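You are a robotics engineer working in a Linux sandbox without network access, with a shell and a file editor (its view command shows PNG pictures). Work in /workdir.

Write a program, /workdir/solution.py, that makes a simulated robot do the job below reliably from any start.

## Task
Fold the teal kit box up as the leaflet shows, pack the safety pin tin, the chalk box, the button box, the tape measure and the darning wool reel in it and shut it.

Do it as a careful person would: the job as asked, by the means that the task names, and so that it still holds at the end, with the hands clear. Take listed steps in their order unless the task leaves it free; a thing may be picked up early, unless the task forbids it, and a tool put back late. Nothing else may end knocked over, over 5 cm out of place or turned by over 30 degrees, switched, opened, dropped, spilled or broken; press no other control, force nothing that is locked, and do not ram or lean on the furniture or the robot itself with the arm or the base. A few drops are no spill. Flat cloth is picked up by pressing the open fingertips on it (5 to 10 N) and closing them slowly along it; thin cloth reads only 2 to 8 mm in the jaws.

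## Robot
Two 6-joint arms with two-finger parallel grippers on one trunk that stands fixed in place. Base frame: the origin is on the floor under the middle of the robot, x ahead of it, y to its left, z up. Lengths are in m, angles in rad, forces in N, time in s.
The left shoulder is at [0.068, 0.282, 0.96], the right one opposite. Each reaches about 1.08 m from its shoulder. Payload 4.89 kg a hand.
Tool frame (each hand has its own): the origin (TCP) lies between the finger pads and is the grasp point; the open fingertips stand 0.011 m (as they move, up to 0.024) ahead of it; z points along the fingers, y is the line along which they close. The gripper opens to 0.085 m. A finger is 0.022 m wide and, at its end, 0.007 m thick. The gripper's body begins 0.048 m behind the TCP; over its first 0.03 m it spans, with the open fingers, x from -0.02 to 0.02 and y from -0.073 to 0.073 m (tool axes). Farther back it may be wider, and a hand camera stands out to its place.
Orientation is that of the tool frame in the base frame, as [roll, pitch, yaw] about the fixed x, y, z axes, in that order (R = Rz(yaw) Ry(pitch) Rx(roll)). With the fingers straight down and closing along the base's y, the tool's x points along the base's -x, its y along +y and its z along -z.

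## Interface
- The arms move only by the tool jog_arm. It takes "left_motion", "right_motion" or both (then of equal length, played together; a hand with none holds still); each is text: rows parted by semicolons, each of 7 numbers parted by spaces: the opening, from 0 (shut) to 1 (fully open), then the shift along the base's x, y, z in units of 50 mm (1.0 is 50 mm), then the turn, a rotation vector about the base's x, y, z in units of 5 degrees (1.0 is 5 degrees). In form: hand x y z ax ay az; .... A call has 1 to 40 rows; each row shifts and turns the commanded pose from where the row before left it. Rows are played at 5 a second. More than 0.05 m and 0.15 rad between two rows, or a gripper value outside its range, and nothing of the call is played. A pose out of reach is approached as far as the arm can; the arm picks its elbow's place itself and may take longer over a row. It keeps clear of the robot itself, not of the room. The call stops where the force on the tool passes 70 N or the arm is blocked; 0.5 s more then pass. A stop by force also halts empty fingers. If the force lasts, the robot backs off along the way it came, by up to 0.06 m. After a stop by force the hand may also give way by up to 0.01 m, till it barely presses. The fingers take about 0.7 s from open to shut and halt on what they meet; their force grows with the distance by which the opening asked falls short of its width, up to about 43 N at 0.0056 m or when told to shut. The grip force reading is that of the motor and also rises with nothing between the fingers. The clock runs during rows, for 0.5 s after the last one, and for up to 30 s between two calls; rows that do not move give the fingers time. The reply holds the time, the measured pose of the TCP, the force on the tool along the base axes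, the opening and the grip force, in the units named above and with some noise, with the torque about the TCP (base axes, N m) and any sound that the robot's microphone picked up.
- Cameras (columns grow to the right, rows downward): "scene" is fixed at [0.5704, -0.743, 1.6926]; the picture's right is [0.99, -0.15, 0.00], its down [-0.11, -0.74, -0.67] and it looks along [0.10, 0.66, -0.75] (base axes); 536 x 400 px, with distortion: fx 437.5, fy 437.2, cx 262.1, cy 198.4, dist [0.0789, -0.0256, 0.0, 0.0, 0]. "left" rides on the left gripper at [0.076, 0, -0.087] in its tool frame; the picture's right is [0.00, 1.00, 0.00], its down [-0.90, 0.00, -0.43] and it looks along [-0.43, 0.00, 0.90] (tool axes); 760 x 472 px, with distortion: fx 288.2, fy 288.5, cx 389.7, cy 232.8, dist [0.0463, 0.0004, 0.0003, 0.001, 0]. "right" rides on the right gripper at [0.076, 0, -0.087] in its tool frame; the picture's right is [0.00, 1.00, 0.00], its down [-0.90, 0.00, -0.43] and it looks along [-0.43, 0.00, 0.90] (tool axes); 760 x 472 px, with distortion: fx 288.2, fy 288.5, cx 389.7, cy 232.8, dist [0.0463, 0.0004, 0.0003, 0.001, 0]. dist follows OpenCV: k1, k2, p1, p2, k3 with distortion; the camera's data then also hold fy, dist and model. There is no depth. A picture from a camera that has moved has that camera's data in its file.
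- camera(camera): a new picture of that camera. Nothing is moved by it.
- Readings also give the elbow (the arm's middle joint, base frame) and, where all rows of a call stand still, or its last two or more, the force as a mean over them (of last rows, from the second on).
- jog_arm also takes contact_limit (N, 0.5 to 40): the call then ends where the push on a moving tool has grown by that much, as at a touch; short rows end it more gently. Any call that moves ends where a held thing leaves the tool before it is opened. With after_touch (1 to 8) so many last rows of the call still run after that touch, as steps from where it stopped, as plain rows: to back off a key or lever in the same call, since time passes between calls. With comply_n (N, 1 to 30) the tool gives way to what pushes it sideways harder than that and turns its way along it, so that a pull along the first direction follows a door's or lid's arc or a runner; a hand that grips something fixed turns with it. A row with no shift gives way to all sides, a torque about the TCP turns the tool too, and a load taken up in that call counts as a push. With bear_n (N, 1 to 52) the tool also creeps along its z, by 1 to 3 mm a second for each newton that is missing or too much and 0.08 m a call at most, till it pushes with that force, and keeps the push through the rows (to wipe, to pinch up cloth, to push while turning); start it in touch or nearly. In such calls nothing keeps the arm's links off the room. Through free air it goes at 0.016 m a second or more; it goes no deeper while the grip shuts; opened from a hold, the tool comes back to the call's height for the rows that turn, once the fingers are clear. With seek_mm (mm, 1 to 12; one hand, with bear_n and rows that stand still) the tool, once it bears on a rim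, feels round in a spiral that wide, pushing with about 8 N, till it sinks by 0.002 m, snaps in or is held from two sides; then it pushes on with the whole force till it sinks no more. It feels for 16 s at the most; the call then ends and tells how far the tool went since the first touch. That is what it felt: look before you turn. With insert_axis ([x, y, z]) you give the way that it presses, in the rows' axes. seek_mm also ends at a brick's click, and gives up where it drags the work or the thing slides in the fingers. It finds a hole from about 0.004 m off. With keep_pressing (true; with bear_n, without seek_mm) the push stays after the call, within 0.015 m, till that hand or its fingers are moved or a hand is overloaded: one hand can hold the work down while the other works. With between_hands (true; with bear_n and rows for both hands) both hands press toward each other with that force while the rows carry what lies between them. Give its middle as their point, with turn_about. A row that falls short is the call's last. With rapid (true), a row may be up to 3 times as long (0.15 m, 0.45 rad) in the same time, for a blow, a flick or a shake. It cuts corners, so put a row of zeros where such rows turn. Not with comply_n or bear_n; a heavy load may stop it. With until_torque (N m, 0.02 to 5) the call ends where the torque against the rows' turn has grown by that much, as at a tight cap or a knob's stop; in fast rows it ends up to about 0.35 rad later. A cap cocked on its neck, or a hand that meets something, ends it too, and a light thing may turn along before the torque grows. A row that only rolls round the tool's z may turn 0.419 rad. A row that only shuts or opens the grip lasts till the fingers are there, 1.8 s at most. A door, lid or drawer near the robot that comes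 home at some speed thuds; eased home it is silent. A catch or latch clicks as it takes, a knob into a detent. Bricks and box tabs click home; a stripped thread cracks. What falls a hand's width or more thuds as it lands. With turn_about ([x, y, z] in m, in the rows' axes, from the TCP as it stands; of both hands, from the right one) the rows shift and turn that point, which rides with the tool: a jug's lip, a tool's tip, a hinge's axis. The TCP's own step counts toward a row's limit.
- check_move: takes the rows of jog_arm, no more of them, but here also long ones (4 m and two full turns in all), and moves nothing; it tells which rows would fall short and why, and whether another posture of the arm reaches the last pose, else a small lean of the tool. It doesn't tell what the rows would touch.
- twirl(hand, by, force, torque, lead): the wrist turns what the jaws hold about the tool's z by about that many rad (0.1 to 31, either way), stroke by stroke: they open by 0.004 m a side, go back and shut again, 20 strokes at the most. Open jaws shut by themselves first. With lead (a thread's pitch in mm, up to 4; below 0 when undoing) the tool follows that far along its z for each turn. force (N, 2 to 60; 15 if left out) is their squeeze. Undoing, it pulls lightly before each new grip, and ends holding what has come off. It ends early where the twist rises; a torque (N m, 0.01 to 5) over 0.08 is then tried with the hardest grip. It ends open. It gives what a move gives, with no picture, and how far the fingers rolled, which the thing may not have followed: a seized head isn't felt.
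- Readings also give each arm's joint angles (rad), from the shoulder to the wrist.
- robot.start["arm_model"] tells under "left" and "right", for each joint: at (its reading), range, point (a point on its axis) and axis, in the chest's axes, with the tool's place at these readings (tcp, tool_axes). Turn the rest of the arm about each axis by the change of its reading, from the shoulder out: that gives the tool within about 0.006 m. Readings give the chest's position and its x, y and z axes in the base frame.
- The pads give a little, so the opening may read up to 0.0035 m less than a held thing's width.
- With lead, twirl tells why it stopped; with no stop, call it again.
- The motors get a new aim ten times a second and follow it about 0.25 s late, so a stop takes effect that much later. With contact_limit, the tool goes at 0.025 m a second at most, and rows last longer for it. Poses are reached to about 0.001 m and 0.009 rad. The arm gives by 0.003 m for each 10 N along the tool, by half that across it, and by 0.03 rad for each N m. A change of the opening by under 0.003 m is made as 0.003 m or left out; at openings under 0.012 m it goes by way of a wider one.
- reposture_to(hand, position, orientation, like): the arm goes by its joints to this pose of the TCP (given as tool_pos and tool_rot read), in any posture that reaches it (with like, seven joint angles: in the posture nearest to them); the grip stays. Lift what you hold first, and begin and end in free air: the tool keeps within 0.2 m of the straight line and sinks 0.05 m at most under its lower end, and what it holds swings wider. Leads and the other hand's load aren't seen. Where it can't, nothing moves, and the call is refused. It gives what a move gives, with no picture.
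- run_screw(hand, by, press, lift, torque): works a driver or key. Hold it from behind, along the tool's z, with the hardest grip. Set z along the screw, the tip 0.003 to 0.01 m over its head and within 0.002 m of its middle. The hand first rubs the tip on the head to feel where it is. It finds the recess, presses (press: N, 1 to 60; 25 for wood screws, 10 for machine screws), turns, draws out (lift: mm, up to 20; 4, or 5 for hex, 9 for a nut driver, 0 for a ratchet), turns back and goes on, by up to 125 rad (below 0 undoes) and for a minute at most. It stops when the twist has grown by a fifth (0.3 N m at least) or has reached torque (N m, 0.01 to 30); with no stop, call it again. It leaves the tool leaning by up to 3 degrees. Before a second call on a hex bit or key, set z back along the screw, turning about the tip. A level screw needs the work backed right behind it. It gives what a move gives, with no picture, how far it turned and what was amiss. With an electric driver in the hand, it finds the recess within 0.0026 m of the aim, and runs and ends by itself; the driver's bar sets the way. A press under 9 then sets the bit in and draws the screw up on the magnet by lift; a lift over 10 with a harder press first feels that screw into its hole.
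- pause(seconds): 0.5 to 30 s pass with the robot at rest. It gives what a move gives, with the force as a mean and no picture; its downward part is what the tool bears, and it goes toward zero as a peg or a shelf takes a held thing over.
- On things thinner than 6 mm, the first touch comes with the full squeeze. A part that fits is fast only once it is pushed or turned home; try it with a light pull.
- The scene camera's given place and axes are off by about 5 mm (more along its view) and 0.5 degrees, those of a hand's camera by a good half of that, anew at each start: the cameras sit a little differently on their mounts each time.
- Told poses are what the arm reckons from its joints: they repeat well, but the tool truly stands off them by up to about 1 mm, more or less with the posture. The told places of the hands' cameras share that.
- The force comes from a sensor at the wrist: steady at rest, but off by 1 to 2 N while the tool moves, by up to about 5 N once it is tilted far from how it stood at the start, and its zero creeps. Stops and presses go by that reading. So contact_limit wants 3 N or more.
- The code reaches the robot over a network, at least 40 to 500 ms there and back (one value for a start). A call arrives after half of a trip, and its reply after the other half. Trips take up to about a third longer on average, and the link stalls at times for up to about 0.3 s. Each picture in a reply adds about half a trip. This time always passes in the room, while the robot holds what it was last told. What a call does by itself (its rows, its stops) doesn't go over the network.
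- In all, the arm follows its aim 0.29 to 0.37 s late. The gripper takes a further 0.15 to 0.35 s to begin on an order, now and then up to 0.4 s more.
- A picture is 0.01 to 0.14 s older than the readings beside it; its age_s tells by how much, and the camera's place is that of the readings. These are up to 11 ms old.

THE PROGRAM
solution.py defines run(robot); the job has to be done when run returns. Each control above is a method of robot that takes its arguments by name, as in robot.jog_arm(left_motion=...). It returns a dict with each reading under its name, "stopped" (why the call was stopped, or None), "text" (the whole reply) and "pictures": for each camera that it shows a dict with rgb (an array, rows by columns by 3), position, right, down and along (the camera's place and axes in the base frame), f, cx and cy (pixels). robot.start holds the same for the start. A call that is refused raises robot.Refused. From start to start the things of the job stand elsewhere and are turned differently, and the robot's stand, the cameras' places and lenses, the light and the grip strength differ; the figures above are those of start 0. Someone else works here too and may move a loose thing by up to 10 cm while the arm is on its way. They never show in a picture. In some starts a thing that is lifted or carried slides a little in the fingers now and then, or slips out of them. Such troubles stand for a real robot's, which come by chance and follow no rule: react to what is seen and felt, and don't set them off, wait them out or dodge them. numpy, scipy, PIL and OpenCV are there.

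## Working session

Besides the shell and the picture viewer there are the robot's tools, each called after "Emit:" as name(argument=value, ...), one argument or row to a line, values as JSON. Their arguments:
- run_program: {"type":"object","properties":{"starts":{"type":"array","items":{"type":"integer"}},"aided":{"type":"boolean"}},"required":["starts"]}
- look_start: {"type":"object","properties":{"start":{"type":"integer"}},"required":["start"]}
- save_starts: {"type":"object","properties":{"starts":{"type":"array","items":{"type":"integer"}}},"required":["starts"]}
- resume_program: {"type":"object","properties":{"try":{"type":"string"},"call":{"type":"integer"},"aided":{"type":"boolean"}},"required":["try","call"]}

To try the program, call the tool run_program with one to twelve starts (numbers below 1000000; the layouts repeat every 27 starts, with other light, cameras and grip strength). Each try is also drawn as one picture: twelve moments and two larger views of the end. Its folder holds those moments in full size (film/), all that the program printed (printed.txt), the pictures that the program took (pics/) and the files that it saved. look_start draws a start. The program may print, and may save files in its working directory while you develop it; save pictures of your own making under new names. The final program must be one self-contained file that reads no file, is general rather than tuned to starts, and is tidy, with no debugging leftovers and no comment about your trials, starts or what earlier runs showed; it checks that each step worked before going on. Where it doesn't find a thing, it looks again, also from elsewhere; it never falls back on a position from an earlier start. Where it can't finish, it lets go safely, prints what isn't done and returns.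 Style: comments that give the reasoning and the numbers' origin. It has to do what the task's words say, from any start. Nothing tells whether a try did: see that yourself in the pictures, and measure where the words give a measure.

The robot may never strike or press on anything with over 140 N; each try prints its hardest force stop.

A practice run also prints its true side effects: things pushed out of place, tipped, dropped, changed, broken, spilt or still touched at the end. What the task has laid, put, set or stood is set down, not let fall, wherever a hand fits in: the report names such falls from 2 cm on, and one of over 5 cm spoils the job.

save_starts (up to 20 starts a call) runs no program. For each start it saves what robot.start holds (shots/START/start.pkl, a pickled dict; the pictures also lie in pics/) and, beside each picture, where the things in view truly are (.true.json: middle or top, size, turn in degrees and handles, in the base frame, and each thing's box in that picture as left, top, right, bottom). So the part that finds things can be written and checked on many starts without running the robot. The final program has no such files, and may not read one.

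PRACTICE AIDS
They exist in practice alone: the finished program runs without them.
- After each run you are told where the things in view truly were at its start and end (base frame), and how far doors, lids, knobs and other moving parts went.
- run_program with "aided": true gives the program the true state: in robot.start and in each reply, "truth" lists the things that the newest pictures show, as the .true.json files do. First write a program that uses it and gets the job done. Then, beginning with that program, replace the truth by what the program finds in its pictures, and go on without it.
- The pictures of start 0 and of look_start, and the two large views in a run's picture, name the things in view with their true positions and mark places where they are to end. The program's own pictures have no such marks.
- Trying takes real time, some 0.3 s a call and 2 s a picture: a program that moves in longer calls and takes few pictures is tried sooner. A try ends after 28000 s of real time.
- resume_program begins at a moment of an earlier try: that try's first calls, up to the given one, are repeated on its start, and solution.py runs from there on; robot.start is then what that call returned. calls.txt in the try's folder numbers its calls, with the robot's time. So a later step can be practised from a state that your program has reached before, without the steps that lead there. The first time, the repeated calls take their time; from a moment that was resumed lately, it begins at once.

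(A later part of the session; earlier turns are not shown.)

```bash
cd /workdir; cat src/a_motion.py; cat src/dev0.py
```

```text
import re
from contextlib import suppress
from itertools import islice

import numpy as np
import cv2
from scipy.ndimage import map_coordinates, maximum_filter1d
from scipy.optimize import least_squares
from scipy.spatial.transform import Rotation

LEFT, RIGHT = "left", "right"
HANDS = (LEFT, RIGHT)
OTHER = {LEFT: RIGHT, RIGHT: LEFT}
SCENE = "scene"

# ---------------------------------------------------------------- the gripper
FULL_GAP = 0.085      # widest opening
PAD_HALF = 0.011      # half a pad's width (tool x)
PAD_THICK = 0.0065    # a pad's thickness (tool y)
PAD_SOLE = 0.004      # flat part of a pad's end; its back edge is bevelled
STIFFNESS = 2400.0    # N/m by which the arm gives when it is aimed into a thing
DOWN = np.diag([-1.0, 1.0, -1.0])   # fingers down, camera on the robot's side


class Failed(Exception):
    """A step that could not be done."""


class Blocked(Failed):
    """A hand was stopped by something in its way."""


class Slipped(Failed):
    """A carried thing has left the fingers."""


def vec(*values):
    return np.array(values, float)


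def grid(*steps):
    """All combinations of the steps along each axis, one to a row."""
    return np.stack(np.meshgrid(*steps, indexing="ij"), -1).reshape(-1, len(steps))


def turn(axis, degrees):
    return Rotation.from_euler(axis, degrees, degrees=True).as_matrix()


def stance(forward=0.0, leftward=0.0, yaw=0.0):
    """Tool axes: fingers down, yawed, then pointed forward and to the left (degrees)."""
    return turn("x", leftward) @ turn("y", -forward) @ turn("z", yaw) @ DOWN


def tip_ahead(gap):
    """How far the fingertips stand ahead of the TCP: they ride on links 57 mm long."""
    return 0.023 - 0.0571 + np.sqrt(0.0571 ** 2 - (gap / 2 - 0.0063) ** 2) + 0.0003


class Way:
    """A waypoint: the middle between the fingertips, the tool's axes, the jaws' gap, and
    the longest step (m per row of 0.2 s) on the way there."""

    def __init__(self, tip, axes, gap=0.0, step=0.04):
        self.tip, self.axes, self.gap, self.step = np.array(tip, float), axes, gap, step

    @property
    def tcp(self):
        return self.tip - self.axes[:, 2] * tip_ahead(self.gap)

    def moved(self, shift=(0, 0, 0), gap=None, step=0.04):
        return Way(self.tip + shift, self.axes, self.gap if gap is None else gap, step)

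    def blocks(self):
        """The hand as blocks (middle, half sizes), in tool axes from the fingertips."""
        jaw = self.gap / 2
        spans = [((-0.057, -0.042, -0.2), (0.042, 0.042, -0.065)),      # body
                 ((0.04, -0.03, -0.135), (0.1, 0.03, -0.082))]          # camera
        for wide, inner, outer, root, end in ((PAD_HALF, jaw, jaw + PAD_THICK, 0.038, 0),
                                              (0.008, jaw, jaw + 0.0124, 0.038, 0.0065),
                                              (0.0145, jaw, jaw + 0.022, 0.046, 0.036),
                                              (0.02, jaw, jaw + 0.031, 0.06, 0.046),
                                              (0.02, 0, max(jaw + 0.031, 0.06), 0.095, 0.06)):
            spans += [((-wide, inner, -root), (wide, outer, -end)), ((-wide, -outer, -root), (wide, -inner, -end))]
        return [(np.add(low, high) / 2, np.subtract(high, low) / 2) for low, high in spans]

    def room(self, points, load=()):
        """How far the hand, with the blocks of its load, keeps from these points."""
        near = (points[np.linalg.norm(points - self.tip, axis=1) < 0.22] - self.tip) @ self.axes
        return min(np.linalg.norm(np.maximum(abs(near - middle) - half, 0), axis=1).min(initial=1)
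                   for middle, half in [*self.blocks(), *load])

    def toward(self, other, part):
        """The waypoint that part of the way to another."""
        spin = Rotation.from_matrix(other.axes @ self.axes.T).as_rotvec()
        return Way(self.tip + part * (other.tip - self.tip), Rotation.from_rotvec(part * spin).as_matrix() @ self.axes,
                   self.gap + part * (other.gap - self.gap), other.step)

    def angle_to(self, other):
        return Rotation.from_matrix(other.axes @ self.axes.T).magnitude()


class Arms:
    """Moves both hands through waypoints and keeps track of the commanded poses."""

    def __init__(self, robot):
        self.robot = robot
        self.state = robot.start if "left_tool_pos" in robot.start else robot.pause(seconds=0.5)
        self.offset = {hand: np.zeros(3) for hand in HANDS}     # from the told to the true place
        self.aim = {hand: self.measured(hand, self.width(hand)) for hand in HANDS}
        self.clicks = 0

    def width(self, hand):
        return min(self.state[hand + "_width"], FULL_GAP)

    def force(self, hand):
        return np.array(self.state[hand + "_contact_force"])

    def measured(self, hand, gap=None):
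        gap = self.aim[hand].gap if gap is None else gap
        axes = Rotation.from_euler("xyz", self.state[hand + "_tool_rot"]).as_matrix()
        return Way(self.state[hand + "_tool_pos"] + self.offset[hand] + axes[:, 2] * tip_ahead(gap), axes, gap)

    def set_offset(self, hand, offset):
        self.aim[hand] = self.aim[hand].moved(offset - self.offset[hand])
        self.offset[hand] = offset

    def trim(self, hand):
        """A hand in free air should stand where it is aimed. Half of the difference is
        taken over; the rest may be the joints' friction, which changes from move to move."""
        self.aim[hand] = self.aim[hand].toward(self.measured(hand), 0.5)

    def _steps(self, hand, ways):
        """The waypoints cut into steps that one row may take (0.05 m, 0.15 rad)."""
        last, steps = self.aim[hand], []
        for way in ways:
            count = int(np.ceil(max(np.linalg.norm(way.tip - last.tip) / way.step,
                                    np.linalg.norm(way.tcp - last.tcp) / 0.045,
                                    abs(way.gap - last.gap) / way.step / 2,
                                    last.angle_to(way) / 0.14, 1) - 1e-6))
            steps += [last.toward(way, number / count) for number in range(1, count + 1)]
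            last = way
        return steps

    def _rows(self, hand, steps):
        last, rows = self.aim[hand], []
        for way in steps:
            spin = Rotation.from_matrix(way.axes @ last.axes.T).as_rotvec(degrees=True)
            row = [np.clip(way.gap / FULL_GAP, 0, 1), *((way.tcp - last.tcp) / 0.05), *(spin / 5)]
            rows.append(" ".join("%.5f" % value for value in row))
            last = way
        return ";".join(rows)

    def _hear(self, reply):
        self.state = reply
        self.clicks += sum(line.count("click") for line in reply["text"].splitlines() if line.startswith("heard"))

    def go(self, left=None, right=None, carrying=False, **options):
        """Plays lists of waypoints. Returns whether a contact_limit ended the move.

        A stop makes both hands forget their aims. The robot also stops when card that
        lay between the fingers springs away; unless something is being carried, the move
        is then taken up again, and a hand that was holding the work down presses again."""
        todo = {hand: ways for hand, ways in ((LEFT, left), (RIGHT, right)) if ways}
        upsets = 0
        while todo:
            plans = {hand: self._steps(hand, ways) for hand, ways in todo.items()}
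            length = max(len(steps) for steps in plans.values())
            for steps in plans.values():
                steps += [steps[-1]] * (length - len(steps))
            self._hear(self.robot.jog_arm(
                **{hand + "_motion": self._rows(hand, steps[:40]) for hand, steps in plans.items()}, **options))
            stopped = self.state["stopped"]
            if stopped:
                row = re.search(r"row (\d+)", stopped)
                row = min(int(row.group(1)) if row else length, length, 40)
                todo = {hand: plans[hand][row - 1:] if hand in plans else [self.aim[hand]] for hand in HANDS}
                self.aim = {hand: self.measured(hand, todo[hand][0].gap) for hand in HANDS}
                if "as much as was asked" in stopped:
                    return True
                if "held thing" not in stopped or upsets > 5:
                    raise Blocked(stopped)
                if carrying:
                    raise Slipped(stopped)
                upsets += 1
                continue
            self.aim.update({hand: steps[:40][-1] for hand, steps in plans.items()})
            todo = {hand: steps[40:] for hand, steps in plans.items() if length > 40}
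            for hand, steps in plans.items():
                # Rows go on from where one fell short, so the end is aimed at once more.
                if hand + " hand out of reach" in self.state["text"]:
                    self.aim[hand] = self.measured(hand)
                    if not upsets:
                        todo.setdefault(hand, steps[-1:])
                    upsets += 1
        # The jaws may begin up to 0.75 s late; the next move counts on their being open.
        if any(self.width(hand) < self.aim[hand].gap - 0.004 for hand in HANDS):
            self.wait(0.6)
        return False

    def move(self, hand, *ways, **options):
        return self.go(**{hand: list(ways)}, **options)

    def shift(self, hand, shift, step=0.04, gap=None, **options):
        return self.move(hand, self.aim[hand].moved(shift, gap, step), **options)

    def wait(self, seconds):
        self._hear(self.robot.pause(seconds=seconds))

    def holds(self, hand):
        """Jaws with something between them stay wider than they are told to."""
        return self.width(hand) > self.aim[hand].gap + 0.0008

    def back_out(self):
        """Both hands let go of what they grip and draw back along their fingers."""
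        wider = {hand: [self.aim[hand].moved(gap=min(self.width(hand) + 0.01, FULL_GAP))]
                 for hand in HANDS if self.holds(hand)}
        self.go(**wider)
        self.go(**{hand: [way.moved(-0.06 * way.axes[:, 2], step=0.012)] for hand, way in self.aim.items()})

    def reaches(self, hand, way):
        """Whether the hand can stand at this waypoint."""
        text = self.robot.check_move(**{hand + "_motion": self._rows(hand, [way])})["text"]
        return "short by" not in text

# ---- dev helpers
np.set_printoptions(precision=4,suppress=True,linewidth=160)
SHORT={'far side':'left side','near side':'right side','ridge':'wall top','flap':'lid flap','far wing':'left lid wing','near wing':'right lid wing'}
def tname(n): return 'teal kit box '+SHORT.get(n,n.replace('far','left').replace('near','right'))
def show(job,h,tag=''):
    a=job.arms; m=a.measured(h)
    print(tag,h[0],'t%.0f'%a.state['time'],np.round(job.box.local(m.tip)*1000,1),'e',np.round((m.tip-a.aim[h].tip)*1000,1),'F',a.force(h),'w',a.width(h))
def recent(robot,n=3):
    th={}
    for nm,k,r in [e for e in robot.log[-n:] if e[0]=='camera']:
        for t in r.get('truth',[]): th[t['name']]=t
    return th
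def compare(job,tag,names=None):
    th=recent(job.robot); b=th.get('teal kit box'); B=job.box
    s='c%d t%.0f %s (%.0f,%.0f,%.1f)'%(job.robot.i,job.arms.state['time'],tag,*B.origin[:2]*1000,B.yaw)
    if b: s+=' err(%.1f,%.1f,%.1f)'%(*((B.origin-b['centre'])[:2]*1000),(B.yaw-b['yaw'])%360-180)
    for n in names or []: s+=' %s %.0f/%s'%(''.join(w[0] for w in n.split()),B.angles[n],'%.0f'%th[tname(n)]['now'] if tname(n) in th else '?')
    print(s)
DEV=True
import pickle, os
class Tape:
    """Records calls; replays the first n calls of an earlier try."""
    def __init__(s,robot,run=None,n=0):
        s.r=robot; s.Refused=robot.Refused; s.n=n; s.i=0
        if run:
            s.log=pickle.load(open('/workdir/runs/%s/log.pkl'%run,'rb'))[:n+1]
        else: s.log=[('start',{},robot.start)]
        s.start=s.log[0][2]
        global QUIET; QUIET=n>0
    def __getattr__(s,name):
        def f(**kw):
            global QUIET
            s.i+=1
            if s.i<=s.n:
                nm,k,rep=s.log[s.i]
                if nm!=name or k!=kw: _print('REPLAY MISMATCH at',s.i,nm,name)
                if s.i==s.n: QUIET=False
                return rep
            rep=getattr(s.r,name)(**kw); s.log.append((name,kw,rep)); return rep
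        return f
    def mark(s,tag): print('== call',s.i,tag)
    def save(s): pickle.dump(s.log,open('log.pkl','wb'))
QUIET=False
_print=print
def print(*a,**k):
    if not QUIET: _print(*a,**k)
def run(robot):
    res=()
    for r,n in RESUME:
        if abs(pickle.load(open('/workdir/runs/%s/log.pkl'%r,'rb'))[n][2].get('time',-1)-robot.start.get('time',-5))<0.3: res=(r,n)
    if RESUME and not res: res=RESUME[0]; _print('NO RESUME MATCH',robot.start.get('time'))
    t=Tape(robot,*res)
    try: dev(t)
    finally: t.mark('end'); t.save()
def angs(job,keys):
    th={t['name']:t for t in job.arms.state.get('truth',[])}
    return ' '.join('%s=%.0f'%(''.join(w[0] for w in nm.split()[3:]),t['now']) for nm,t in th.items() if 'now' in t and any(k in nm for k in keys))
def stepwise(job,keys,when):
    a=job.arms; go=a.go
    def f(left=None,right=None,**o):
        if not when(job.robot.i): return go(left,right,**o)
        if left and right: r=go(left,right,**o); print('c%d both'%job.robot.i,angs(job,keys),'w%.1f'%(a.width(LEFT)*1000)); return r
        h=LEFT if left else RIGHT
        for w in left or right:
            r=go(**{h:[w]},**o); m=a.measured(h)
            print('c%d'%job.robot.i,h[0],np.round(job.box.local(m.tip)*1000).astype(int),'F',np.round(a.force(h)).astype(int),'w%.1f'%(a.width(h)*1000),angs(job,keys))
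        return r
    a.go=f
def guarded(f):
    def g(robot):
        try: f(robot)
        except Failed as e: print('FAILED c%d'%robot.i,str(e)[:150])
    return g
```

```bash
cd /workdir; cat src/c1_station.py; cat src/c2_fold.py
```

```text
# ---------------------------------------------------------------- looking and aiming
LOOK = {LEFT: vec(-0.02, 0.14, 0.13), RIGHT: vec(-0.02, -0.17, 0.13)}


class Station:
    """What is known of the box and the cameras, and waypoints in the box's axes."""

    def __init__(self, robot):
        self.robot = robot
        self.arms = Arms(robot)
        self.errors = {camera: np.zeros(9) for camera in (*HANDS, SCENE)}
        self.box = None

    def at(self, tip, axes, gap=0.0, step=0.04):
        return Way(self.box.world(tip), self.box.axes @ axes, gap, step)

    def over(self, u, v, w, axes, step=0.04):
        """Shut fingers, with their lowest point at height w."""
        sole = PAD_HALF * abs(axes[2, 0]) + PAD_SOLE * abs(axes[2, 1])
        return self.at((u, v, w + sole), axes, 0.0, step)

    def aside(self, way, shift, gap=None, step=0.04):
        return way.moved(self.box.axes @ shift, gap, step)

    def risen(self, hand, height):
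        """The hand's waypoint straight above where it is, no lower than that height."""
        aim = self.arms.aim[hand]
        return aim.moved(max(0, self.box.origin[2] + height - aim.tip[2]) * W)

    def view(self, camera):
        view = View(camera, self.robot.camera(camera=camera)["pictures"][camera], self.errors[camera])
        for hand in HANDS:
            way = self.arms.measured(hand, self.arms.width(hand))
            for middle, half in way.blocks()[2 * (hand == camera):]:
                view.hide(way.tip + (middle + half * grid(*[(-1, 0, 1)] * 3)) @ way.axes.T)
        return view

    def views_from(self, spots):
        """Takes each hand up and over to its waypoint, and a picture from there."""
        self.arms.go(**{hand: [self.risen(hand, min(way.tip[2] - self.box.origin[2], 0.1)), way, way]
                        for hand, way in spots.items()})
        for hand in spots:
            self.arms.trim(hand)
        return [self.view(hand) for hand in spots]

    def survey(self):
        """Finds the blank, feels its height, and learns from it how the hand cameras sit."""
        for _ in range(4):
            self.box = find_blank([self.view(camera) for camera in (SCENE, *HANDS)])
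            if not self.box:
                # From higher up and farther apart the hands see more, and hide less.
                self.arms.go(self.arms.aim[LEFT].moved((0.02, 0.06, 0.04), 0),
                             self.arms.aim[RIGHT].moved((0.02, -0.06, 0.04), 0))
            elif self.calibrate(self.feel_blank()):
                return
        raise Failed("the blank was not found")

    def feel_blank(self):
        """Puts both hands down on the blank and returns the height that each tells for the board."""
        def both(height, step):
            return [[self.over(-0.03, v, height, stance(), step)] for v in (0.1, -0.2)]

        self.arms.go(*both(0.04, 0.04))
        if not self.arms.go(*both(-0.03, 0.005), contact_limit=4):
            raise Failed("nothing was felt where the blank is seen")
        self.arms.go(*both(min(self.box.local(self.arms.aim[hand].tip)[2] for hand in HANDS) - 0.004, 0.004))
        return {hand: self.arms.measured(hand).tip[2] - self.arms.offset[hand][2] - CARD for hand in HANDS}

    def calibrate(self, heights):
        """A wrong camera place turns with the hand while the blank stays, so pictures at
        three turns of the wrist tell the two apart. Returns whether they all agree."""
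        guess = self.box = Box((*self.box.origin[:2], np.mean(list(heights.values()))), self.box.yaw)
        views = []
        for yaw in (80, -80, 0):
            views += self.views_from({LEFT: self.at((-0.01, 0.12, 0.16), stance(yaw=yaw)),
                                      RIGHT: self.at((-0.01, -0.18 - abs(yaw) / 1200, 0.16), stance(yaw=-yaw))})

        def build(changes):
            for hand, error in zip(HANDS, changes[3:].reshape(2, 8)):
                self.errors[hand] = np.r_[error, guess.origin[2] - heights[hand]]
            for view in views:
                view.correct(self.errors[view.camera])
            return Box(guess.origin + (*changes[:2], 0), guess.yaw + changes[2])

        # Usual errors: 0.3 degrees and 3 mm for a camera on its mount, 0.7 mm for a hand.
        spreads = vec(0.01, 0.01, 3, *([0.006] * 3 + [0.003] * 3 + [0.0007] * 2) * 2)
        self.box = build(fit_edges(views, build, spreads, (16, 8, 4, 2)))
        for hand in HANDS:
            self.arms.set_offset(hand, self.errors[hand][6:])
        return all(self.agrees([view], self.box) for view in views)

    @staticmethod
    def agrees(views, box):
        seen, wanted = agreement(views, box)
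        return seen > max(25, 0.5 * wanted)

    def place_box(self, views, scans=None, loose=()):
        """Brings the model up to date with the pictures. `scans` lists the creases that may
        have changed much, with the angles to try. Returns whether the model fits."""
        scans = scans or {}
        for far_off in (False, True):
            box = seek_box(views, self.box)[0] if far_off else self.box
            box = fit_box(views, box, reaches=(12, 6))
            for name, angles in scans.items():
                box = scan_crease(views, box, name, angles)
            box = fit_box(views, box, list({**scans, **dict.fromkeys(loose)}), (6, 3, 2))
            if self.agrees(views, box):
                self.box = box
                return True
        return False

    def look(self, scans=None, loose=(), spots=LOOK):
        """Lets go of the box and looks at it; if it isn't made out, again from higher up."""
        for higher in (0, 0.05):
            views = self.views_from({hand: self.at(spot + higher * (W - U), stance()) for hand, spot in spots.items()})
            if self.place_box(views, scans, loose):
                return
        raise Failed("the box was not made out")

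    def insist(self, act, worked, complaint):
        """Does a step till a look shows that it has worked, three times at the most."""
        for _ in range(3):
            try:
                act()
            except Blocked:
                self.arms.back_out()
            if worked():
                return
        raise Failed(complaint)


# ---------------------------------------------------------------- folding
# A crease springs back: it keeps about half of the angle it was bent to, and 0.57 of it
# if it was held there for SET_TIME. So what has to stand upright is bent to about 150
# degrees. The blank slides on the board, so one hand holds it down while the other folds.
SET_TIME = 3.0
# A finger's end seen from the side: (distance behind its gripping face, height over its tip).
FINGER_END = np.array([(0, 0), (PAD_SOLE, 0), (PAD_THICK, 0.0025), (0.0124, 0.0065)])
WALLS = ("far side", "near side")
TUCKS = {"flap": 60, "far wing": 86, "near wing": 86}       # the angles at which they are to rest
PINCH = 0.04        # where along the front wall it is pinched: over an ear and a tab


def swing(out, degrees):
    """Direction of a panel that lay flat along `out`, and its inward normal."""
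    c, s = np.cos(np.radians(degrees)), np.sin(np.radians(degrees))
    return c * out + s * W, -s * out + c * W


class Folding(Station):
    def pad(self, point, axes, toward, gap, step=0.04):
        """The lower rim of the gripping face of the finger on the `toward` side at a point."""
        across = axes[:, 1] * np.sign(axes[:, 1] @ toward)
        return self.at(point - across * gap / 2 + PAD_HALF * abs(axes[2, 0]) * W, axes, gap, step)

    def touch(self, point, push, axes, step):
        """Shut fingers with the side of their pads at a point; `push` points into the card."""
        return self.at(point - PAD_HALF * np.sign(axes[:, 0] @ push) * axes[:, 0], axes, 0.0, step)

    def hold(self, u, v, axes, force):
        """Waypoints that press shut fingers on the blank: the arm's give makes the force."""
        press = self.over(u, v, CARD - force / STIFFNESS, axes, step=0.007)
        return [self.over(u, v, 0.09, axes), self.over(u, v, 0.012, axes), press]

    def lift_edge(self, hand, hinge, out, length, axes, push, angle):
        """No finger gets under a flat panel. A pad pressed against its cut edge with `push`
        newtons takes it along by friction, as long as it follows the edge's arc."""
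        arms = self.arms
        edge, floor = hinge + length * out, -0.001 * W
        arms.move(hand, self.pad(edge + 0.007 * out + 0.012 * W, axes, out, FULL_GAP),
                  self.pad(edge + 0.007 * out + floor, axes, out, FULL_GAP, 0.007))
        zero = arms.force(hand)
        depth = 0.004
        for _ in range(3):
            arms.move(hand, self.pad(edge - depth * out + floor, axes, out, FULL_GAP, 0.004))
            felt = (arms.force(hand) - zero) @ (self.box.axes @ out)
            if felt > 0.8 * push:
                break
            depth += min((push - felt) / 3000, 0.004)       # arm and finger give 1 mm for 3 N
        ways = []
        for degrees in np.arange(5, angle + 1, 5):
            along, inward = swing(out, degrees)
            ways.append(self.pad(hinge + (length - depth) * along + CARD / 2 * (W - inward) + floor,
                                 axes, out, FULL_GAP, 0.006))
        arms.move(hand, *ways)

    def bend(self, hand, hinge, out, length, axes, first, last):
        """Gets behind a panel that stands ajar and pushes it from angle `first` to `last`.
        The jaws narrow on the way, which keeps the idle finger off the other hand."""
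        arms, under = self.arms, 0.011
        lean = (axes[:, 2] @ out) / axes[2, 2]

        def way(degrees, step=0.007):
            along, inward = swing(out, degrees)
            face = hinge + CARD / 2 * (W - inward)
            if degrees < 90:    # the panel's edge rests on the pad's face, `under` above its rim
                point = face + (length - 0.003) * along - under * (W + lean * out)
                point[2] = max(point[2], 0.001)
            else:               # the pad's rim rests on the panel's face
                point = face + (length - under) * along
            return self.pad(point, axes, out, np.interp(degrees, (60, 120), (FULL_GAP, 0.04)), step)

        start = self.aside(way(first), 0.012 * out, step=0.015)
        arms.move(hand, arms.aim[hand].moved((start.tip - arms.aim[hand].tip) * (1, 1, 0), step=0.012), start,
                  *[way(d) for d in np.linspace(first, last, int((last - first) / 8) + 1)])
        arms.shift(hand, way(last).tip - arms.measured(hand).tip, step=0.004)      # makes up for the arm's give
        arms.wait(SET_TIME)
        back = [way(d, 0.016) for d in np.linspace(last, 90, 5)[1:]]
        arms.move(hand, *back, self.aside(back[-1], 0.02 * out + 0.01 * W, step=0.015),
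                  self.aside(back[-1], 0.02 * out + 0.05 * W))

    def raise_panel(self, hand, name, hinge, length, axes, push, last, holding):
        """Bends a panel to angle `last` while the other hand plays `holding`. Lifted by its
        edge to 40 degrees, a flat one stays some 20 degrees ajar: enough to get behind it."""
        out, angle = PANELS[name].out, self.box.angles[name]
        above = self.pad(hinge + (length + 0.007) * out + 0.07 * W, axes, out, FULL_GAP)
        self.arms.go(**{hand: [above.moved(0.02 * W), above], OTHER[hand]: holding})
        if angle < 15:
            self.lift_edge(hand, hinge, out, length, axes, push, 40)
        self.bend(hand, hinge, out, length, axes, np.clip(angle - 4, 17, 70), last)

    def draw_near(self):
        """Draws the blank 45 mm nearer, since its far side may lie at the end of the arms'
        reach. The fingers hook behind the far edges of the inner wall and of the wing."""
        goal, axes = self.box.world(-0.045 * U), stance(15)

        def draw():
            distance, down, pull = -self.box.local(goal)[0], {}, {}
            for hand, (u, v) in {LEFT: (0.083, 0.172), RIGHT: (LID_HALF + TUCK, -0.225)}.items():
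                start, end = u + PAD_HALF + 0.007, u + PAD_HALF - distance
                down[hand] = [self.over(start, v, 0.03, axes), self.over(start, v, -0.001, axes, 0.01)]
                pull[hand] = [self.over(start, v, 0.0005, axes), self.over(end, v, 0.0005, axes, 0.008),
                              self.over(end, v, 0.0005, axes), self.over(end + 0.01, v, 0.04, axes)]
            self.arms.go(**down)
            self.arms.go(**pull)
            self.box = Box(self.box.world(-distance * U), self.box.yaw)

        def drawn():
            self.look()
            return self.box.local(goal)[0] > -0.015

        self.insist(draw, drawn, "the blank does not slide")

    def fold_side(self, su):
        """Each hand works on its own half and leans outward, so that the wrists stay apart.
        The side has to rest near upright, or its ears would stick up into the front wall's roll."""
        hand, sv = (LEFT, 1) if su > 0 else (RIGHT, -1)
        name, ears = SIDES[su] + " side", [ear_name(su, end) for end in (1, -1)]

        def fold():
            self.raise_panel(hand, name, vec(su * HALF, sv * 0.04, 0), SIDE,
                             turn("x", -10 * sv) @ stance(-4 * su, 0, -90 * sv), 14, 154,
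                             self.hold(0, -0.05 * sv, stance(0, 30 * sv), 42))

        def stands():
            # Its ears meet the flat end walls on the way, and are left bent outward a little.
            self.box = self.box.folded({name: 85, **dict.fromkeys(ears, -15)})
            self.look({name: range(0, 100, 3), **dict.fromkeys(ears, range(-45, 15, 4))})
            return self.box.angles[name] > 81

        self.insist(fold, stands, "the %s does not stay up" % name)

    def fold_ears(self, sv):
        """Folds in the two ears at the front (sv = 1) or at the back (sv = -1)."""
        hand = LEFT if sv > 0 else RIGHT
        axes, names = stance(0, -25 * sv, -90 * sv), {su: ear_name(su, sv) for su in (sv, -sv)}

        def still_out():
            return [su for su, name in names.items() if self.box.angles[name] < 70]

        def fold():
            self.arms.go(**{OTHER[hand]: self.hold(0, -0.04 * sv, stance(0, 25 * sv), 20),
                            hand: [self.at((0, 0.13 * sv, 0.11), axes)]})
            for su in still_out():
                self.fold_ear(hand, su, sv, axes)

        def folded():
            self.box = self.box.folded(dict.fromkeys(names.values(), 85))
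            self.look({**dict.fromkeys(WALLS, range(54, 96, 4)), **dict.fromkeys(names.values(), range(-40, 115, 4))})
            return not still_out()

        self.insist(fold, folded, "an ear does not stay in")

    def fold_ear(self, hand, su, sv, axes):
        """Shut fingers push the ear round, low down, where that does not tip its side. Then
        the jaws open, slide over the corner and pinch the ear toward the side, while the outer
        finger keeps the side up. A gap of 28 mm, some 36 mm from the crease, is 146 degrees."""
        out, on = su * U, sv * V
        corner = vec(su * HALF, sv * EAR_HINGE, 0.012)

        def way(outside, beyond, gap, up=0.0, step=0.012):
            """The outer pad's face so far outside the side, and so far beyond its end."""
            return self.at(corner + (outside - gap / 2) * out + beyond * on + up * W, axes, gap, step)

        wide, tight, loose = 0.054, 0.028, 0.036
        self.arms.move(hand, way(0.042, 0.036, 0, 0.065, 0.04), way(0.042, 0.036, 0, 0, 0.02),
                       way(0.008, 0.036, 0), way(-0.006, 0.027, 0), way(-0.012, 0.017, 0),
                       way(0.012, 0.017, wide, step=0.03))
        self.arms.move(hand, way(0.010, -0.002, wide, 0.003, 0.008), way(0.004, -0.012, 0.044, 0.006, 0.006),
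                       way(0.003, -0.026, 0.040, 0.006, 0.006), way(0.003, -0.026, tight, 0.006, 0.003))
        self.arms.wait(SET_TIME)
        self.arms.move(hand, way(0.006, -0.026, loose, 0.006), way(0.004, -0.026, loose, 0.006),
                       way(0.004, -0.026, loose, 0.075, 0.015))

    def curl_inner_wall(self):
        """Lifts the inner wall about the ridge, so that it stays ajar."""
        axes, hinge, length = stance(0, -4), vec(0, HALF + WALL + RIDGE / 2, 0), INNER + RIDGE / 2
        above = self.pad(hinge + (length + 0.007) * V + 0.04 * W, axes, V, FULL_GAP)
        self.arms.move(LEFT, above.moved(0.06 * W), above)
        self.lift_edge(LEFT, hinge, V, length, axes, 12, 70)
        self.arms.move(LEFT, self.aside(self.arms.aim[LEFT], 0.04 * V, step=0.012),
                       self.aside(self.arms.aim[LEFT], 0.045 * V + 0.03 * W, gap=0))

    def roll_way(self, wall, ridge, inner, lean=25, reach=0.036, gap=None, clear=0.0, step=0.008):
        """The leading finger on the inner wall, `reach` from its crease, with the three creases
        at these angles. With no gap given, the other fingertip backs the upright front wall.
        The card bends round the outside of its creases, which makes the ridge act as 8 mm."""
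        crease = vec(PINCH, HALF, CARD / 2) + (WALL - 0.001) * swing(V, wall)[0] + 0.008 * swing(V, wall + ridge)[0]
        along, inward = swing(V, wall + ridge + inner)
        axes = stance(0, -lean)
        back, up = -axes[:, 1], -axes[:, 2]
        corners = FINGER_END[:, :1] * back + FINGER_END[:, 1:] * up
        rim = crease + reach * along - CARD / 2 * inward - corners[np.argmax(corners @ inward)]
        # While the inner wall leans back over the finger, it is its edge that is touched.
        overhang = (INNER - 0.001 - reach) * max(0, np.sin(np.radians(90 - lean - wall - ridge - inner)))
        rim += (overhang + clear) * V
        if gap is None:
            gap = (HALF + CARD / 2 - rim[1]) / np.cos(np.radians(lean))
        return self.at(rim - back * gap / 2, axes, gap, step)

    def pinch_way(self, gap, height=0.008, step=0.003):
        """Upright jaws astride the front wall, the outer pad flat against it."""
        return self.at((PINCH, HALF + CARD / 2 - gap / 2 - 0.001, height), stance(), gap, step)

    def roll_over(self):
        """Pushing the inner wall from behind raises the front wall against the ears and rolls
        the inner wall over them. Its tabs then scrape along the floor, which only a pinch
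        right at its foot overcomes; the blank is let go for that, to centre in the jaws."""
        arms, way, rest = self.arms, self.roll_way, stance(0, 20)
        arms.move(RIGHT, *self.hold(0, -0.03, rest, 30))
        if self.box.angles["front wall"] < 20:
            self.curl_inner_wall()
        start = way(0, 6, 20, gap=0, clear=0.008, step=0.015)
        arms.move(LEFT, self.aside(start, vec(0, 0.005, 0.06)), start, way(0, 15, 30, gap=0), way(20, 20, 35, gap=0),
                  way(35, 18, 35, gap=0.013), way(50, 18, 35, gap=0.025), way(70, 18, 40, reach=0.03, gap=0.03),
                  way(88, 18, 55, reach=0.025), way(90, 25, 70, reach=0.024))
        arms.move(LEFT, way(90, 35, 90, reach=0.024), way(90, 50, 100, 20, 0.026), way(90, 50, 100, 10, 0.04),
                  self.pinch_way(0.036, step=0.008))
        arms.go([self.pinch_way(0.022), self.pinch_way(0.0075, step=0.002)], [self.over(0, -0.03, 0.1, rest, 0.03)])

    def press_tabs_home(self):
        """The right hand presses on the ridge beside the left one, with 40 to 60 N, till both
        tabs click. Wall, ear and inner wall are 9 mm together: a tighter pinch brings the tabs
        over their slots, a looser one lets them slide down, so both are tried."""
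        arms, axes = self.arms, stance(40, 20)

        def poke(height, step=0.04):
            return self.touch(vec(-0.06, HALF - RIDGE - 0.001, height), -W, axes, step)

        arms.move(RIGHT, self.over(-0.05, 0.03, 0.1, axes), poke(0.075), poke(0.062, 0.006))
        for gap, height in ((0.0075, 0.03), (0.003, 0.026), (0.009, 0.023)):
            arms.move(LEFT, self.pinch_way(gap))
            arms.move(RIGHT, poke(height, 0.003))
            arms.wait(1.5)
            arms.move(RIGHT, poke(0.062, 0.008))
            if arms.clicks >= 2:
                break
        arms.move(RIGHT, poke(0.075, 0.01), self.over(-0.05, 0, 0.1, axes))
        # Wide open, the jaws also come free of a wall that springs back. The fingertips
        # draw back by 13 mm as they open, so the hand itself hardly moves.
        arms.move(LEFT, self.at((PINCH, HALF, 0.021), stance(), FULL_GAP, 0.01))

    def fold_front(self):
        def fold():
            self.roll_over()
            self.press_tabs_home()

        def locked():
            clicked = self.arms.clicks >= 2
            roll = dict.fromkeys(("front wall", "ridge", "inner wall"), 90 if clicked else 50)
            if clicked:     # the ears in the roll now hold the sides square
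                roll.update(dict.fromkeys((*WALLS, ear_name(1, 1), ear_name(-1, 1)), 90))
            self.box = self.box.folded(roll)
            self.look({"front wall": range(0, 96, 5)})
            return clicked and self.box.angles["front wall"] > 82

        self.arms.clicks = 0
        self.insist(fold, locked, "the front wall does not lock")

    def fold_tucks(self):
        """Creases the flap and the wings now, while the lid can still be held flat on the
        board. The flap is bent less: it holds the lid shut by springing against the front wall."""
        def still_out():
            return [name for name, wanted in TUCKS.items() if self.box.angles[name] < wanted - 10]

        def fold():
            self.arms.move(RIGHT, self.at((-0.02, -0.3, 0.13), stance()))
            holding = self.hold(0, -0.18, stance(0, -30), 45)
            for name in still_out():
                out = PANELS[name].out
                if name == "flap":
                    hinge, axes, last = vec(0, -HALF - WALL - LID, 0), stance(0, 4), 105
                else:       # a wing is taken where it is deepest
                    hinge, last = vec(out[0] * LID_HALF, -0.255, 0), 150
                    axes = turn("x", 10) @ stance(-4 * out[0], 0, 90)
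                self.raise_panel(RIGHT, name, hinge, TUCK, axes, 16, last, holding)
                holding = holding[-1:]

        def folded():
            self.box = self.box.folded(TUCKS)
            self.arms.go([self.risen(LEFT, 0.12), self.at(LOOK[LEFT], stance())], [self.risen(RIGHT, 0.12)])
            self.look(dict.fromkeys(TUCKS, range(0, 110, 4)))
            return not still_out()

        self.insist(fold, folded, "the lid's wings and flap do not stay up")

    def lid_way(self, wall, lid, reach, gap=0.0, step=0.012):
        """The leading finger on the lid's outside, `reach` from its crease, with the back wall
        and the lid at these angles. The hand leans back by up to 60 degrees: just so far that
        wide open jaws have their other fingertip behind the upright back wall."""
        along, inward = swing(-V, wall + lid)
        crease = vec(0, -HALF, CARD / 2) + WALL * swing(-V, wall)[0]
        point = crease + reach * along - CARD / 2 * inward
        axes = stance(0, np.degrees(np.arccos(max((point[1] + HALF + CARD / 2) / FULL_GAP, 0.5))))
        corners = FINGER_END[:, :1] * axes[:, 1] - FINGER_END[:, 1:] * axes[:, 2]
        rim = point - corners[np.argmax(corners @ inward)]
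        return self.at(rim - axes[:, 1] * gap / 2, axes, gap, step)

    def lift_lid(self):
        """Takes the lid by its near wing and swings it up by 60 degrees about the foot of
        the back wall. It is let go at 30, where it stays."""
        arms, hinge = self.arms, vec(0, -HALF, CARD / 2)

        def way(degrees, gap, back=0.0, step=0.025):
            spin, axes = turn("x", -degrees), stance(0, 35, 90)
            tip = vec(-LID_HALF, -0.235, 0.016) - back * axes[:, 2]
            return self.at(hinge + spin @ (tip - hinge), spin @ axes, gap, step)

        arms.move(RIGHT, way(0, 0.04, 0.09, 0.04), way(0, 0.03))
        arms.move(RIGHT, way(0, 0.0, step=0.04))
        arms.move(RIGHT, *[way(d, 0.0) for d in (*range(5, 61, 5), *range(55, 29, -5))], way(30, 0.03, step=0.04))
        arms.move(RIGHT, way(30, 0.03, 0.07))

    def raise_back_wall(self):
        """Pushes the back wall upright against its ears. Only the shut lid keeps it there;
        till then it stays about 40 degrees up, which leaves the box open for packing."""
        arms, way = self.arms, self.lid_way

        def fold():
            arms.move(LEFT, *self.hold(0, -0.02, stance(0, -20), 15))
            if self.box.angles["back wall"] < 15:
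                self.lift_lid()
            start = way(10, 0, 0.15)
            behind = self.aside(start, -0.04 * V)
            arms.move(RIGHT, behind.moved(0.1 * W), behind, start,
                      *[way(d, 5, 0.148, step=0.025) for d in range(15, 66, 10)],
                      way(78, 5, 0.08, step=0.02), way(91, 10, 0.04))
            arms.wait(SET_TIME)
            arms.move(RIGHT, *[way(d, 0, reach, step=0.025) for d, reach in ((75, 0.1), (60, 0.15), (30, 0.15))],
                      self.aside(way(30, 0, 0.15), -0.1 * V))

        def raised():
            self.box = self.box.folded({"back wall": 38})
            self.look_at_lid()
            return self.box.angles["back wall"] > 28

        self.insist(fold, raised, "the back wall does not stay up")

    def look_at_lid(self):
        """From places that are clear of the lid however far it is open."""
        self.look({"back wall": range(0, 100, 3), "lid": range(-10, 100, 4)}, ["flap"],
                  {LEFT: vec(-0.02, 0.12, 0.2), RIGHT: vec(-0.04, -0.4, 0.2)})

    def swing_lid_over(self):
        """The right hand pushes the lid over to 60 degrees, with its rear finger keeping the
        back wall upright. The left one braces the front wall against that push."""
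        arms, way = self.arms, self.lid_way
        brace = self.touch(vec(0, HALF + CARD / 2, 0.045), -V, stance(0, -50, -90), 0.008)
        start = way(28, 0, 0.15, FULL_GAP, 0.04)
        arms.go([self.aside(brace, vec(0, 0.03, 0.07)), self.aside(brace, 0.01 * V), brace],
                [self.aside(start, vec(0, -0.08, 0.06)), self.aside(start, -0.06 * V), start])
        arms.move(RIGHT, *[way(d, 5, 0.148, FULL_GAP, 0.025) for d in range(35, 66, 10)],
                  way(78, 5, 0.09, FULL_GAP, 0.02),
                  *[way(91, d, reach, FULL_GAP) for d, reach in ((10, 0.07), (28, 0.062), (45, 0.06), (60, 0.062))])
        arms.shift(LEFT, self.box.axes @ (0, 0.03, 0.01), step=0.02)

    def tuck_flap_in(self):
        """The left hand bends the flap in behind the front wall and acts as a shoehorn while
        the right one lowers the lid; then it presses the lid home with 12 N."""
        arms, axes, flat = self.arms, stance(0, -12, -90), stance(0, 0, -90)

        def horn(v, w, step=0.008):
            return self.touch(vec(0, v, w), -V, axes, step)

        def on_flap(flap, depth, clear=0.0, step=0.008):
            """Against the tip of the flap at this angle, reaching `depth` below it."""
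            along, inward = swing(-V, 90 + 61 + flap)
            tip = vec(0, -HALF, CARD / 2 + WALL) + LID * swing(-V, 90 + 61)[0] + TUCK * along - CARD / 2 * inward
            return horn(*(tip + depth * axes[:, 2] + clear * V)[1:], step)

        arms.move(LEFT, on_flap(55, 0.012, 0.02, 0.04), on_flap(55, 0.012), on_flap(70, 0.016), on_flap(85, 0.02),
                  on_flap(100, 0.023))
        # The horn ends 5 mm over the ridge and 6 mm inside the inner wall.
        arms.go([horn(0.069, 0.063, 0.002), horn(0.073, 0.062, 0.002)],
                [self.lid_way(90, 70, 0.066, FULL_GAP, 0.004), self.lid_way(90, 79, 0.07, FULL_GAP, 0.004)])
        arms.move(LEFT, horn(0.09, 0.065), horn(0.09, 0.11, 0.03), self.over(0, 0.073, 0.105, flat),
                  self.over(0, 0.073, WALL + CARD - 12 / STIFFNESS, flat, 0.008))
        arms.wait(SET_TIME)
        arms.go([self.over(0, 0.073, 0.08, flat, 0.008), self.over(0, 0.16, 0.18, flat)],
                [self.aside(arms.aim[RIGHT], vec(0, -0.02, 0.02), step=0.008),
                 self.aside(arms.aim[RIGHT], vec(0, -0.1, 0.15))])

    def shut(self):
        def close():
            self.swing_lid_over()
            self.tuck_flap_in()

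        def stays_shut():
            self.arms.wait(2)
            self.box = self.box.folded(dict.fromkeys(PANELS.keys() - {"floor", "far tab", "near tab"}, 90))
            views = self.views_from({hand: self.at((-0.03, v, 0.2), stance())
                                     for hand, v in ((LEFT, 0.16), (RIGHT, -0.22))})
            if not self.place_box(views, loose=("back wall", "lid")):
                self.box = self.box.folded({"back wall": 55, "lid": 45, **TUCKS})
                self.look_at_lid()
            wall, lid = self.box.angles["back wall"], self.box.angles["lid"]
            return wall > 84 and wall + lid > 177       # the lid's front edge within 8 mm of the ridge

        self.insist(close, stays_shut, "the lid does not stay shut")
```

```bash
cd /workdir; cat src/c3_pack.py
```

```text
# ---------------------------------------------------------------- packing
# Each hand waits beyond its own end of the box, where it also sees that end of the board.
PARK = {LEFT: vec(-0.02, 0.27, 0.15), RIGHT: vec(-0.02, -0.43, 0.15)}
SEARCH = [PARK, {LEFT: vec(0.03, 0.02, 0.2), RIGHT: vec(0.06, -0.53, 0.22)},
          {LEFT: vec(0.06, 0.42, 0.22), RIGHT: vec(0.03, -0.14, 0.26)}]
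FREE_FLOOR = vec(0.078, 0.073)    # half the floor that the wings and the flap leave free
SQUEEZE = 0.0025                  # jaws this far under an item's width hold it with 6 to 20 N
RELEASE = 0.005                   # and this far over it let go without shoving its neighbours
FLAT = 10                         # degrees of slope up to which an item counts as lying flat


def heading(way):
    """The hand's yaw (degrees), told by the line along which its jaws close."""
    return np.degrees(np.arctan2(-way.axes[0, 1], way.axes[1, 1]))


def levelling(way, lie, most):
    """The turn that lays a held item flat, as far as the hand then leans by `most` degrees."""
    axis = np.cross(lie.axes[:, 2] * np.copysign(1, lie.axes[2, 2]), W)
    spin = axis / (np.linalg.norm(axis) + 1e-9) * np.radians(lie.tilt)
    turns = [cv2.Rodrigues(part * spin)[0] for part in np.linspace(1, 0, 11)]
    return next((level for level in turns if -(level @ way.axes)[2, 2] > np.cos(np.radians(most))), turns[-1])


def resting(way, lie, spin, place):
    """The waypoint at which a held item, turned by `spin`, rests on a place; and its lie there."""
    turned = Way(way.tip, spin @ way.axes, way.gap)
    held = lie.carried(way, turned)
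    there = turned.moved(place - (*held.middle[:2], held.bottom))
    return there, lie.carried(way, there)


class Packing(Folding):
    def __init__(self, robot):
        super().__init__(robot)
        self.lies = {}      # how each item that no hand holds was last seen

    def obstacles(self, but=None):
        return np.vstack([self.box.body(), *(lie.body for item, lie in self.lies.items() if item is not but)])

    def over_floor(self, lie):
        return np.all(abs(self.box.local(lie.middle)[:2]) < HALF)

    def view(self, camera):
        view = super().view(camera)
        for lie in self.lies.values():
            view.hide(lie.body)
        return view

    def place_box(self, views, scans=None, loose=()):
        """What lies in the box goes along with it."""
        before, inside = self.box, [lie for lie in self.lies.values() if self.over_floor(lie)]
        fits = super().place_box(views, scans, loose)
        for lie in inside:
            self.lies[lie.item] = lie.carried(Way(before.origin, before.axes), Way(self.box.origin, self.box.axes))
        return fits

    def under_sky(self, way, points, load=()):
        """The waypoint, raised as far as needed for the hand to come straight down to it."""
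        points = points[np.linalg.norm((points - way.tip)[:, :2], axis=1) < 0.16]
        for rise in np.arange(points[:, 2].max(initial=0) + 0.04 - way.tip[2], -0.01, -0.01).clip(0):
            if way.moved(rise * W).room(points, load) < 0.008:
                return way.moved((rise + 0.01) * W)
        return way

    def travel(self, hand, goal, held=None):
        """Goes to a waypoint, or as near above it as is free, low over what stands between:
        what slips from low down does not go far."""
        start, points, load = self.arms.aim[hand], self.obstacles(), []
        if held:
            body = (held.body - start.tip) @ start.axes
            load = [((body.max(0) + body.min(0)) / 2, np.ptp(body, axis=0) / 2)]
        count = int(max(np.linalg.norm(goal.tip - start.tip) / 0.025, start.angle_to(goal) / 0.14)) + 1
        ways = [self.under_sky(start.toward(goal, part), points, load) for part in np.linspace(0, 1, count + 1)]
        heights = maximum_filter1d([way.tip[2] for way in ways], 3)
        self.arms.move(hand, *[way.moved((height - way.tip[2]) * W) for way, height in zip(ways, heights)],
                       ways[-1], carrying=bool(held))
        self.arms.trim(hand)

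    def park(self, hand):
        way = self.at(PARK[hand], stance(), FULL_GAP)
        if np.linalg.norm(self.arms.aim[hand].tip - way.tip) > 0.02:
            self.travel(hand, way)

    def search(self, item):
        """Looks over the board for the items whose place is not known, till this one is seen.
        One that lies askew fits its flat outline badly, so less is asked from round to round."""
        for spots, limit in zip(SEARCH, (0.1, 0.2, 0.35)):
            for hand in sorted(HANDS, key=lambda hand: -abs(spots[hand][1])):
                self.travel(hand, self.at(spots[hand], stance(), FULL_GAP))
            views = [self.view(hand) for hand in HANDS]
            self.place_box(views, loose=["back wall"])
            for wanted in ITEMS:
                found = [pair[0] for view in views if wanted not in self.lies
                         and (pair := spot_item(wanted, view, self.box.origin[2], self.on_board))]
                if found and min(lie.misfit for lie in found) < limit:
                    self.lies[wanted] = min(found, key=lambda lie: lie.misfit)
            if item in self.lies:
                return
        raise Failed("the %s was not found" % item.name)

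    def on_board(self, point):
        """Whether a point is on the board that the blank lay on, or a hand's width off it."""
        return np.all(abs(self.box.local(point)[:2] - (0.045, -0.07)) < (0.2, 0.52))

    def sight(self, hand, item):
        """Looks down at an item from two places, which tells its height and slope as well.
        Returns whether it was made out."""
        sightings = []
        for aside in (0.035, -0.035, -0.1, 0.1, 0):
            lie = self.lies[item]
            tip = self.box.local(lie.middle) + (0.036, aside, 0.045)
            tip[0] = min(tip[0], 0.13)      # no farther out than the blank lay
            ways = [self.at(tip, stance(forward), FULL_GAP) for forward in (0, 12, 24)]
            self.travel(hand, next((way for way in ways if self.arms.reaches(hand, way.moved(0.04 * W))), ways[-1]))
            found = spot_item(item, self.view(hand), lie.middle[2] - item.half[2],
                              lambda point: np.linalg.norm(point - lie.middle) < 0.13)
            if not found or found[0].misfit > 0.35:
                continue
            if np.linalg.norm(found[0].middle - lie.middle) > 0.025:    # it has been moved
                sightings = []
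            sightings.append(found[1])
            self.lies[item] = found[0]
            if len(sightings) > 1:
                level = self.box.origin[2] + CARD * self.over_floor(found[0])
                self.lies[item] = settle_item(found[0], sightings[-2:], level)
                if self.lies[item].misfit < 0.09:
                    return True
                self.lies[item] = found[0]
        del self.lies[item]
        return False

    def grips(self, lie):
        """The ways to take an item for which there is room, the handiest first. Each is the
        waypoint with the jaws still open, the item's width, and how far off the way in begins."""
        item, points, options = lie.item, self.obstacles(but=lie.item), []
        for across in (*np.c_[RING, np.zeros(len(RING))][::1 if item.round else 6], W, -W):
            width, closing = 2 * (item.body @ across).max(), lie.axes @ across
            if abs(closing[2]) > 0.45 or closing[1] < -0.3:     # too steep, or too far for the wrist
                continue
            along = closing * closing[2] - W
            along /= np.linalg.norm(along)
            for lean in (0, 15, -15, 30, -30):
                axes = np.c_[np.cross(closing, along), closing, along] @ turn("y", lean)
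                tip = lie.middle + 0.004 * axes[:, 2]
                tip[2] = max(tip[2], lie.bottom + 0.005 + PAD_HALF * abs(axes[2, 0]) + width / 2 * abs(axes[2, 1]))
                options += [(abs(lean) + 30 * (1 - closing[1]) + 20 * abs(closing[2]) - 1000 * play,
                             Way(tip, axes, width + play), width) for play in (0.02, 0.012, 0.006)]
        for _, way, width in sorted(options, key=lambda option: option[0]):
            for back in np.arange(0, 0.2, 0.01):
                before = way.moved(-back * way.axes[:, 2])
                if before.room(points) < 0.002:
                    break
                if back > 0.025 and self.under_sky(before, points) is before:
                    yield way, width, back
                    break

    def slot_for(self, way, lie):
        """Where the hand that holds an item best sets it down in the box: at its slot, or
        beside it if its neighbours ask for that. Returns the waypoint and the room left there."""
        item, points = lie.item, self.obstacles(but=lie.item)
        points = points[np.all(abs(self.box.local(points)[:, :2]) < 0.19, 1)]
        level, options = levelling(way, lie, 15), []
        for yaw in (0, 90, -90):
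            spin = turn("z", self.box.yaw + yaw - heading(way)) @ level
            if not item.round and (abs((spin @ lie.axes)[1, 0]) > 0.7) != item.turned:
                continue
            for shift in sorted(grid(*[np.arange(-0.012, 0.013, 0.002)] * 2, [0]), key=np.linalg.norm):
                there, laid = resting(way, lie, spin, self.box.world(item.slot + shift + CARD * W))
                spare = (FREE_FLOOR - abs(self.box.local(laid.body)[:, :2])).min()
                room = min(there.moved(gap=way.gap + SQUEEZE + RELEASE).room(points), laid.room(points), spare, 0.003)
                options.append((room - np.linalg.norm(shift) / 10 - way.angle_to(there) / 1e4, there, room))
                if room == 0.003:
                    break
        return max(options, key=lambda option: option[0], default=(0, None, -1))[1:]

    def spot_for(self, hand, way, lie):
        """Where the hand best sets an item down on the board, to take it anew."""
        points = self.obstacles(but=lie.item)
        spin = turn("z", self.box.yaw - heading(way)) @ levelling(way, lie, 40)
        places = PARK[hand] * V + grid((-0.04, 0, 0.04), (-0.04, 0, 0.04), [0])
        options = [resting(way, lie, spin, self.box.world(place)) for place in places]
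        return max(options, key=lambda pair: pair[1].room(points))[0]

    def choose_grip(self, hand, lie, must_pack):
        """A grip, and whether it will do for setting the item into the box."""
        options = []
        for way, width, back in islice(self.grips(lie), 40):
            if self.arms.reaches(hand, way) and self.arms.reaches(hand, way.moved(-back * way.axes[:, 2])):
                there, room = self.slot_for(way.moved(gap=width - SQUEEZE), lie) if lie.tilt < FLAT else (None, -1)
                options.append((room if there and self.arms.reaches(hand, there) else -1, (way, width, back)))
                if room > 0.002 or len(options) > 8:
                    break
        if not options:
            raise Failed("no hand gets at the " + lie.item.name)
        room, grip = max(options, key=lambda option: option[0])
        return (grip, True) if room > (-0.5 if must_pack else 0.001) else (options[0][1], False)

    def pick(self, hand, lie, way, width, back):
        """Takes an item. Returns how it shows in the hand's picture, or None if it was not there."""
        arms, before = self.arms, way.moved(-back * way.axes[:, 2])
        self.travel(hand, before)
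        arms.move(hand, before)
        if not arms.move(hand, way.moved(step=0.01), contact_limit=4):
            arms.move(hand, way.moved(gap=width - SQUEEZE, step=0.005), *[way.moved(gap=width - SQUEEZE)] * 3)
            view = self.view(hand)
            reach, miss = nearest_patch(view, lie.item, lie.reach(view))
            if arms.holds(hand) and miss < 15:
                return reach
            arms.move(hand, way)
        arms.move(hand, before)
        return None

    def in_hand(self, hand, expected, first):
        """How the held item lies now, by how it has shifted in the hand's picture."""
        if not self.arms.holds(hand):
            raise Slipped("the jaws are empty")
        view = self.view(hand)
        view.hide(expected.body)
        if not self.agrees([view], self.box):       # the box may have been moved meanwhile
            self.place_box([view, self.view(OTHER[hand])], loose=["back wall"])
        reach, miss = nearest_patch(view, expected.item, first)
        if not 2 < miss < 60:
            return expected
        return fit_item(expected, [(view, expected.reach(view) + reach - first)], rise=0.004, tilt=8)

    def fetch(self, hand, item, must_pack):
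        """Moves an item into the box or, if it can't be taken in a way that fits there, to a
        free spot. Returns whether it was set down in the box."""
        arms, lie = self.arms, self.lies[item]
        (grip, width, back), packing = self.choose_grip(hand, lie, must_pack)
        first = self.pick(hand, lie, grip, width, back)
        if first is None:
            return False
        del self.lies[item]

        def target(held):
            return self.slot_for(arms.aim[hand], held)[0] if packing else self.spot_for(hand, arms.aim[hand], held)

        arms.shift(hand, -back * grip.axes[:, 2], step=0.015, carrying=True)
        held = lie.carried(grip, arms.aim[hand])
        self.travel(hand, target(held).moved(0.06 * W), held)
        held, way = self.in_hand(hand, lie.carried(grip, arms.aim[hand]), first), arms.aim[hand]
        there = target(held) or way.moved(-0.06 * W)
        self.travel(hand, there.moved(0.035 * W), held)
        # Aimed a little too deep, it goes down till the floor bears the item.
        arms.move(hand, there.moved(-0.003 * W, step=0.008), carrying=True, contact_limit=4)
        if not arms.holds(hand):
            raise Slipped("the jaws are empty")
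        self.lies[item] = held.carried(way, arms.aim[hand])
        arms.shift(hand, (0, 0, 0), step=0.003, gap=width + RELEASE)
        arms.shift(hand, 0.03 * W, step=0.01)
        return packing

    def let_go(self):
        """Sets down what is being carried on whatever is under it, and backs out."""
        for hand in HANDS:
            if self.arms.holds(hand) and self.arms.width(hand) > 0.015:
                drop = self.arms.aim[hand].tip[2] - self.box.origin[2]
                self.arms.shift(hand, -drop * W, step=0.01, contact_limit=4)
        self.arms.back_out()

    def is_in(self, lie):
        """Whether an item is clear of the lid, its wings and its flap."""
        body = self.box.local(lie.body)
        return np.all(abs(body[:, :2]) < FREE_FLOOR + 0.001) and body[:, 2].max() < WALL - 0.004

    def is_neat(self, lie):
        """Whether it lies on the floor at its slot, and so leaves room for the others."""
        off = self.box.local(vec(*lie.middle[:2], lie.bottom)) - lie.item.slot
        skew = abs(lie.axes[:, 0] @ self.box.axes[:, int(not lie.item.turned)])
        return np.linalg.norm(off[:2]) < 0.007 and off[2] < 0.011 and (lie.item.round or skew < 0.12)

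    def pack_item(self, item):
        """What has fallen into the box is taken up again too, and set down properly."""
        laid = 0
        for attempt in range(9):
            if item not in self.lies:
                self.search(item)
            hand = LEFT if self.box.local(self.lies[item].middle)[1] > -0.15 else RIGHT
            self.park(OTHER[hand])
            if not self.sight(hand, item):
                continue
            lie = self.lies[item]
            if laid and self.is_in(lie) and (laid > 1 or self.is_neat(lie)):
                return
            try:
                laid += self.fetch(hand, item, must_pack=attempt > 2)
            except Slipped:
                laid = 0
                self.arms.wait(1)
            except Blocked:
                laid = 0
                self.let_go()
        raise Failed("the %s could not be packed" % item.name)

    def all_in(self):
        """The items that a look into the box from above shows to be in it."""
        self.park(RIGHT)
        self.travel(LEFT, self.at((0.04, 0, 0.09), stance(), FULL_GAP))
        view = self.view(LEFT)
        self.place_box([view], loose=["back wall"])
        return [item for item, lie in self.lies.items()
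                if self.is_in(lie) and nearest_patch(view, item, lie.reach(view))[1] < 10]

    def pack(self):
        packed = []
        for _ in range(3):
            for item in ITEMS:
                if item not in packed:
                    self.pack_item(item)
            packed = self.all_in()
            if len(packed) == len(ITEMS):
                self.park(LEFT)
                return
        raise Failed("not all things are seen in the box")
```

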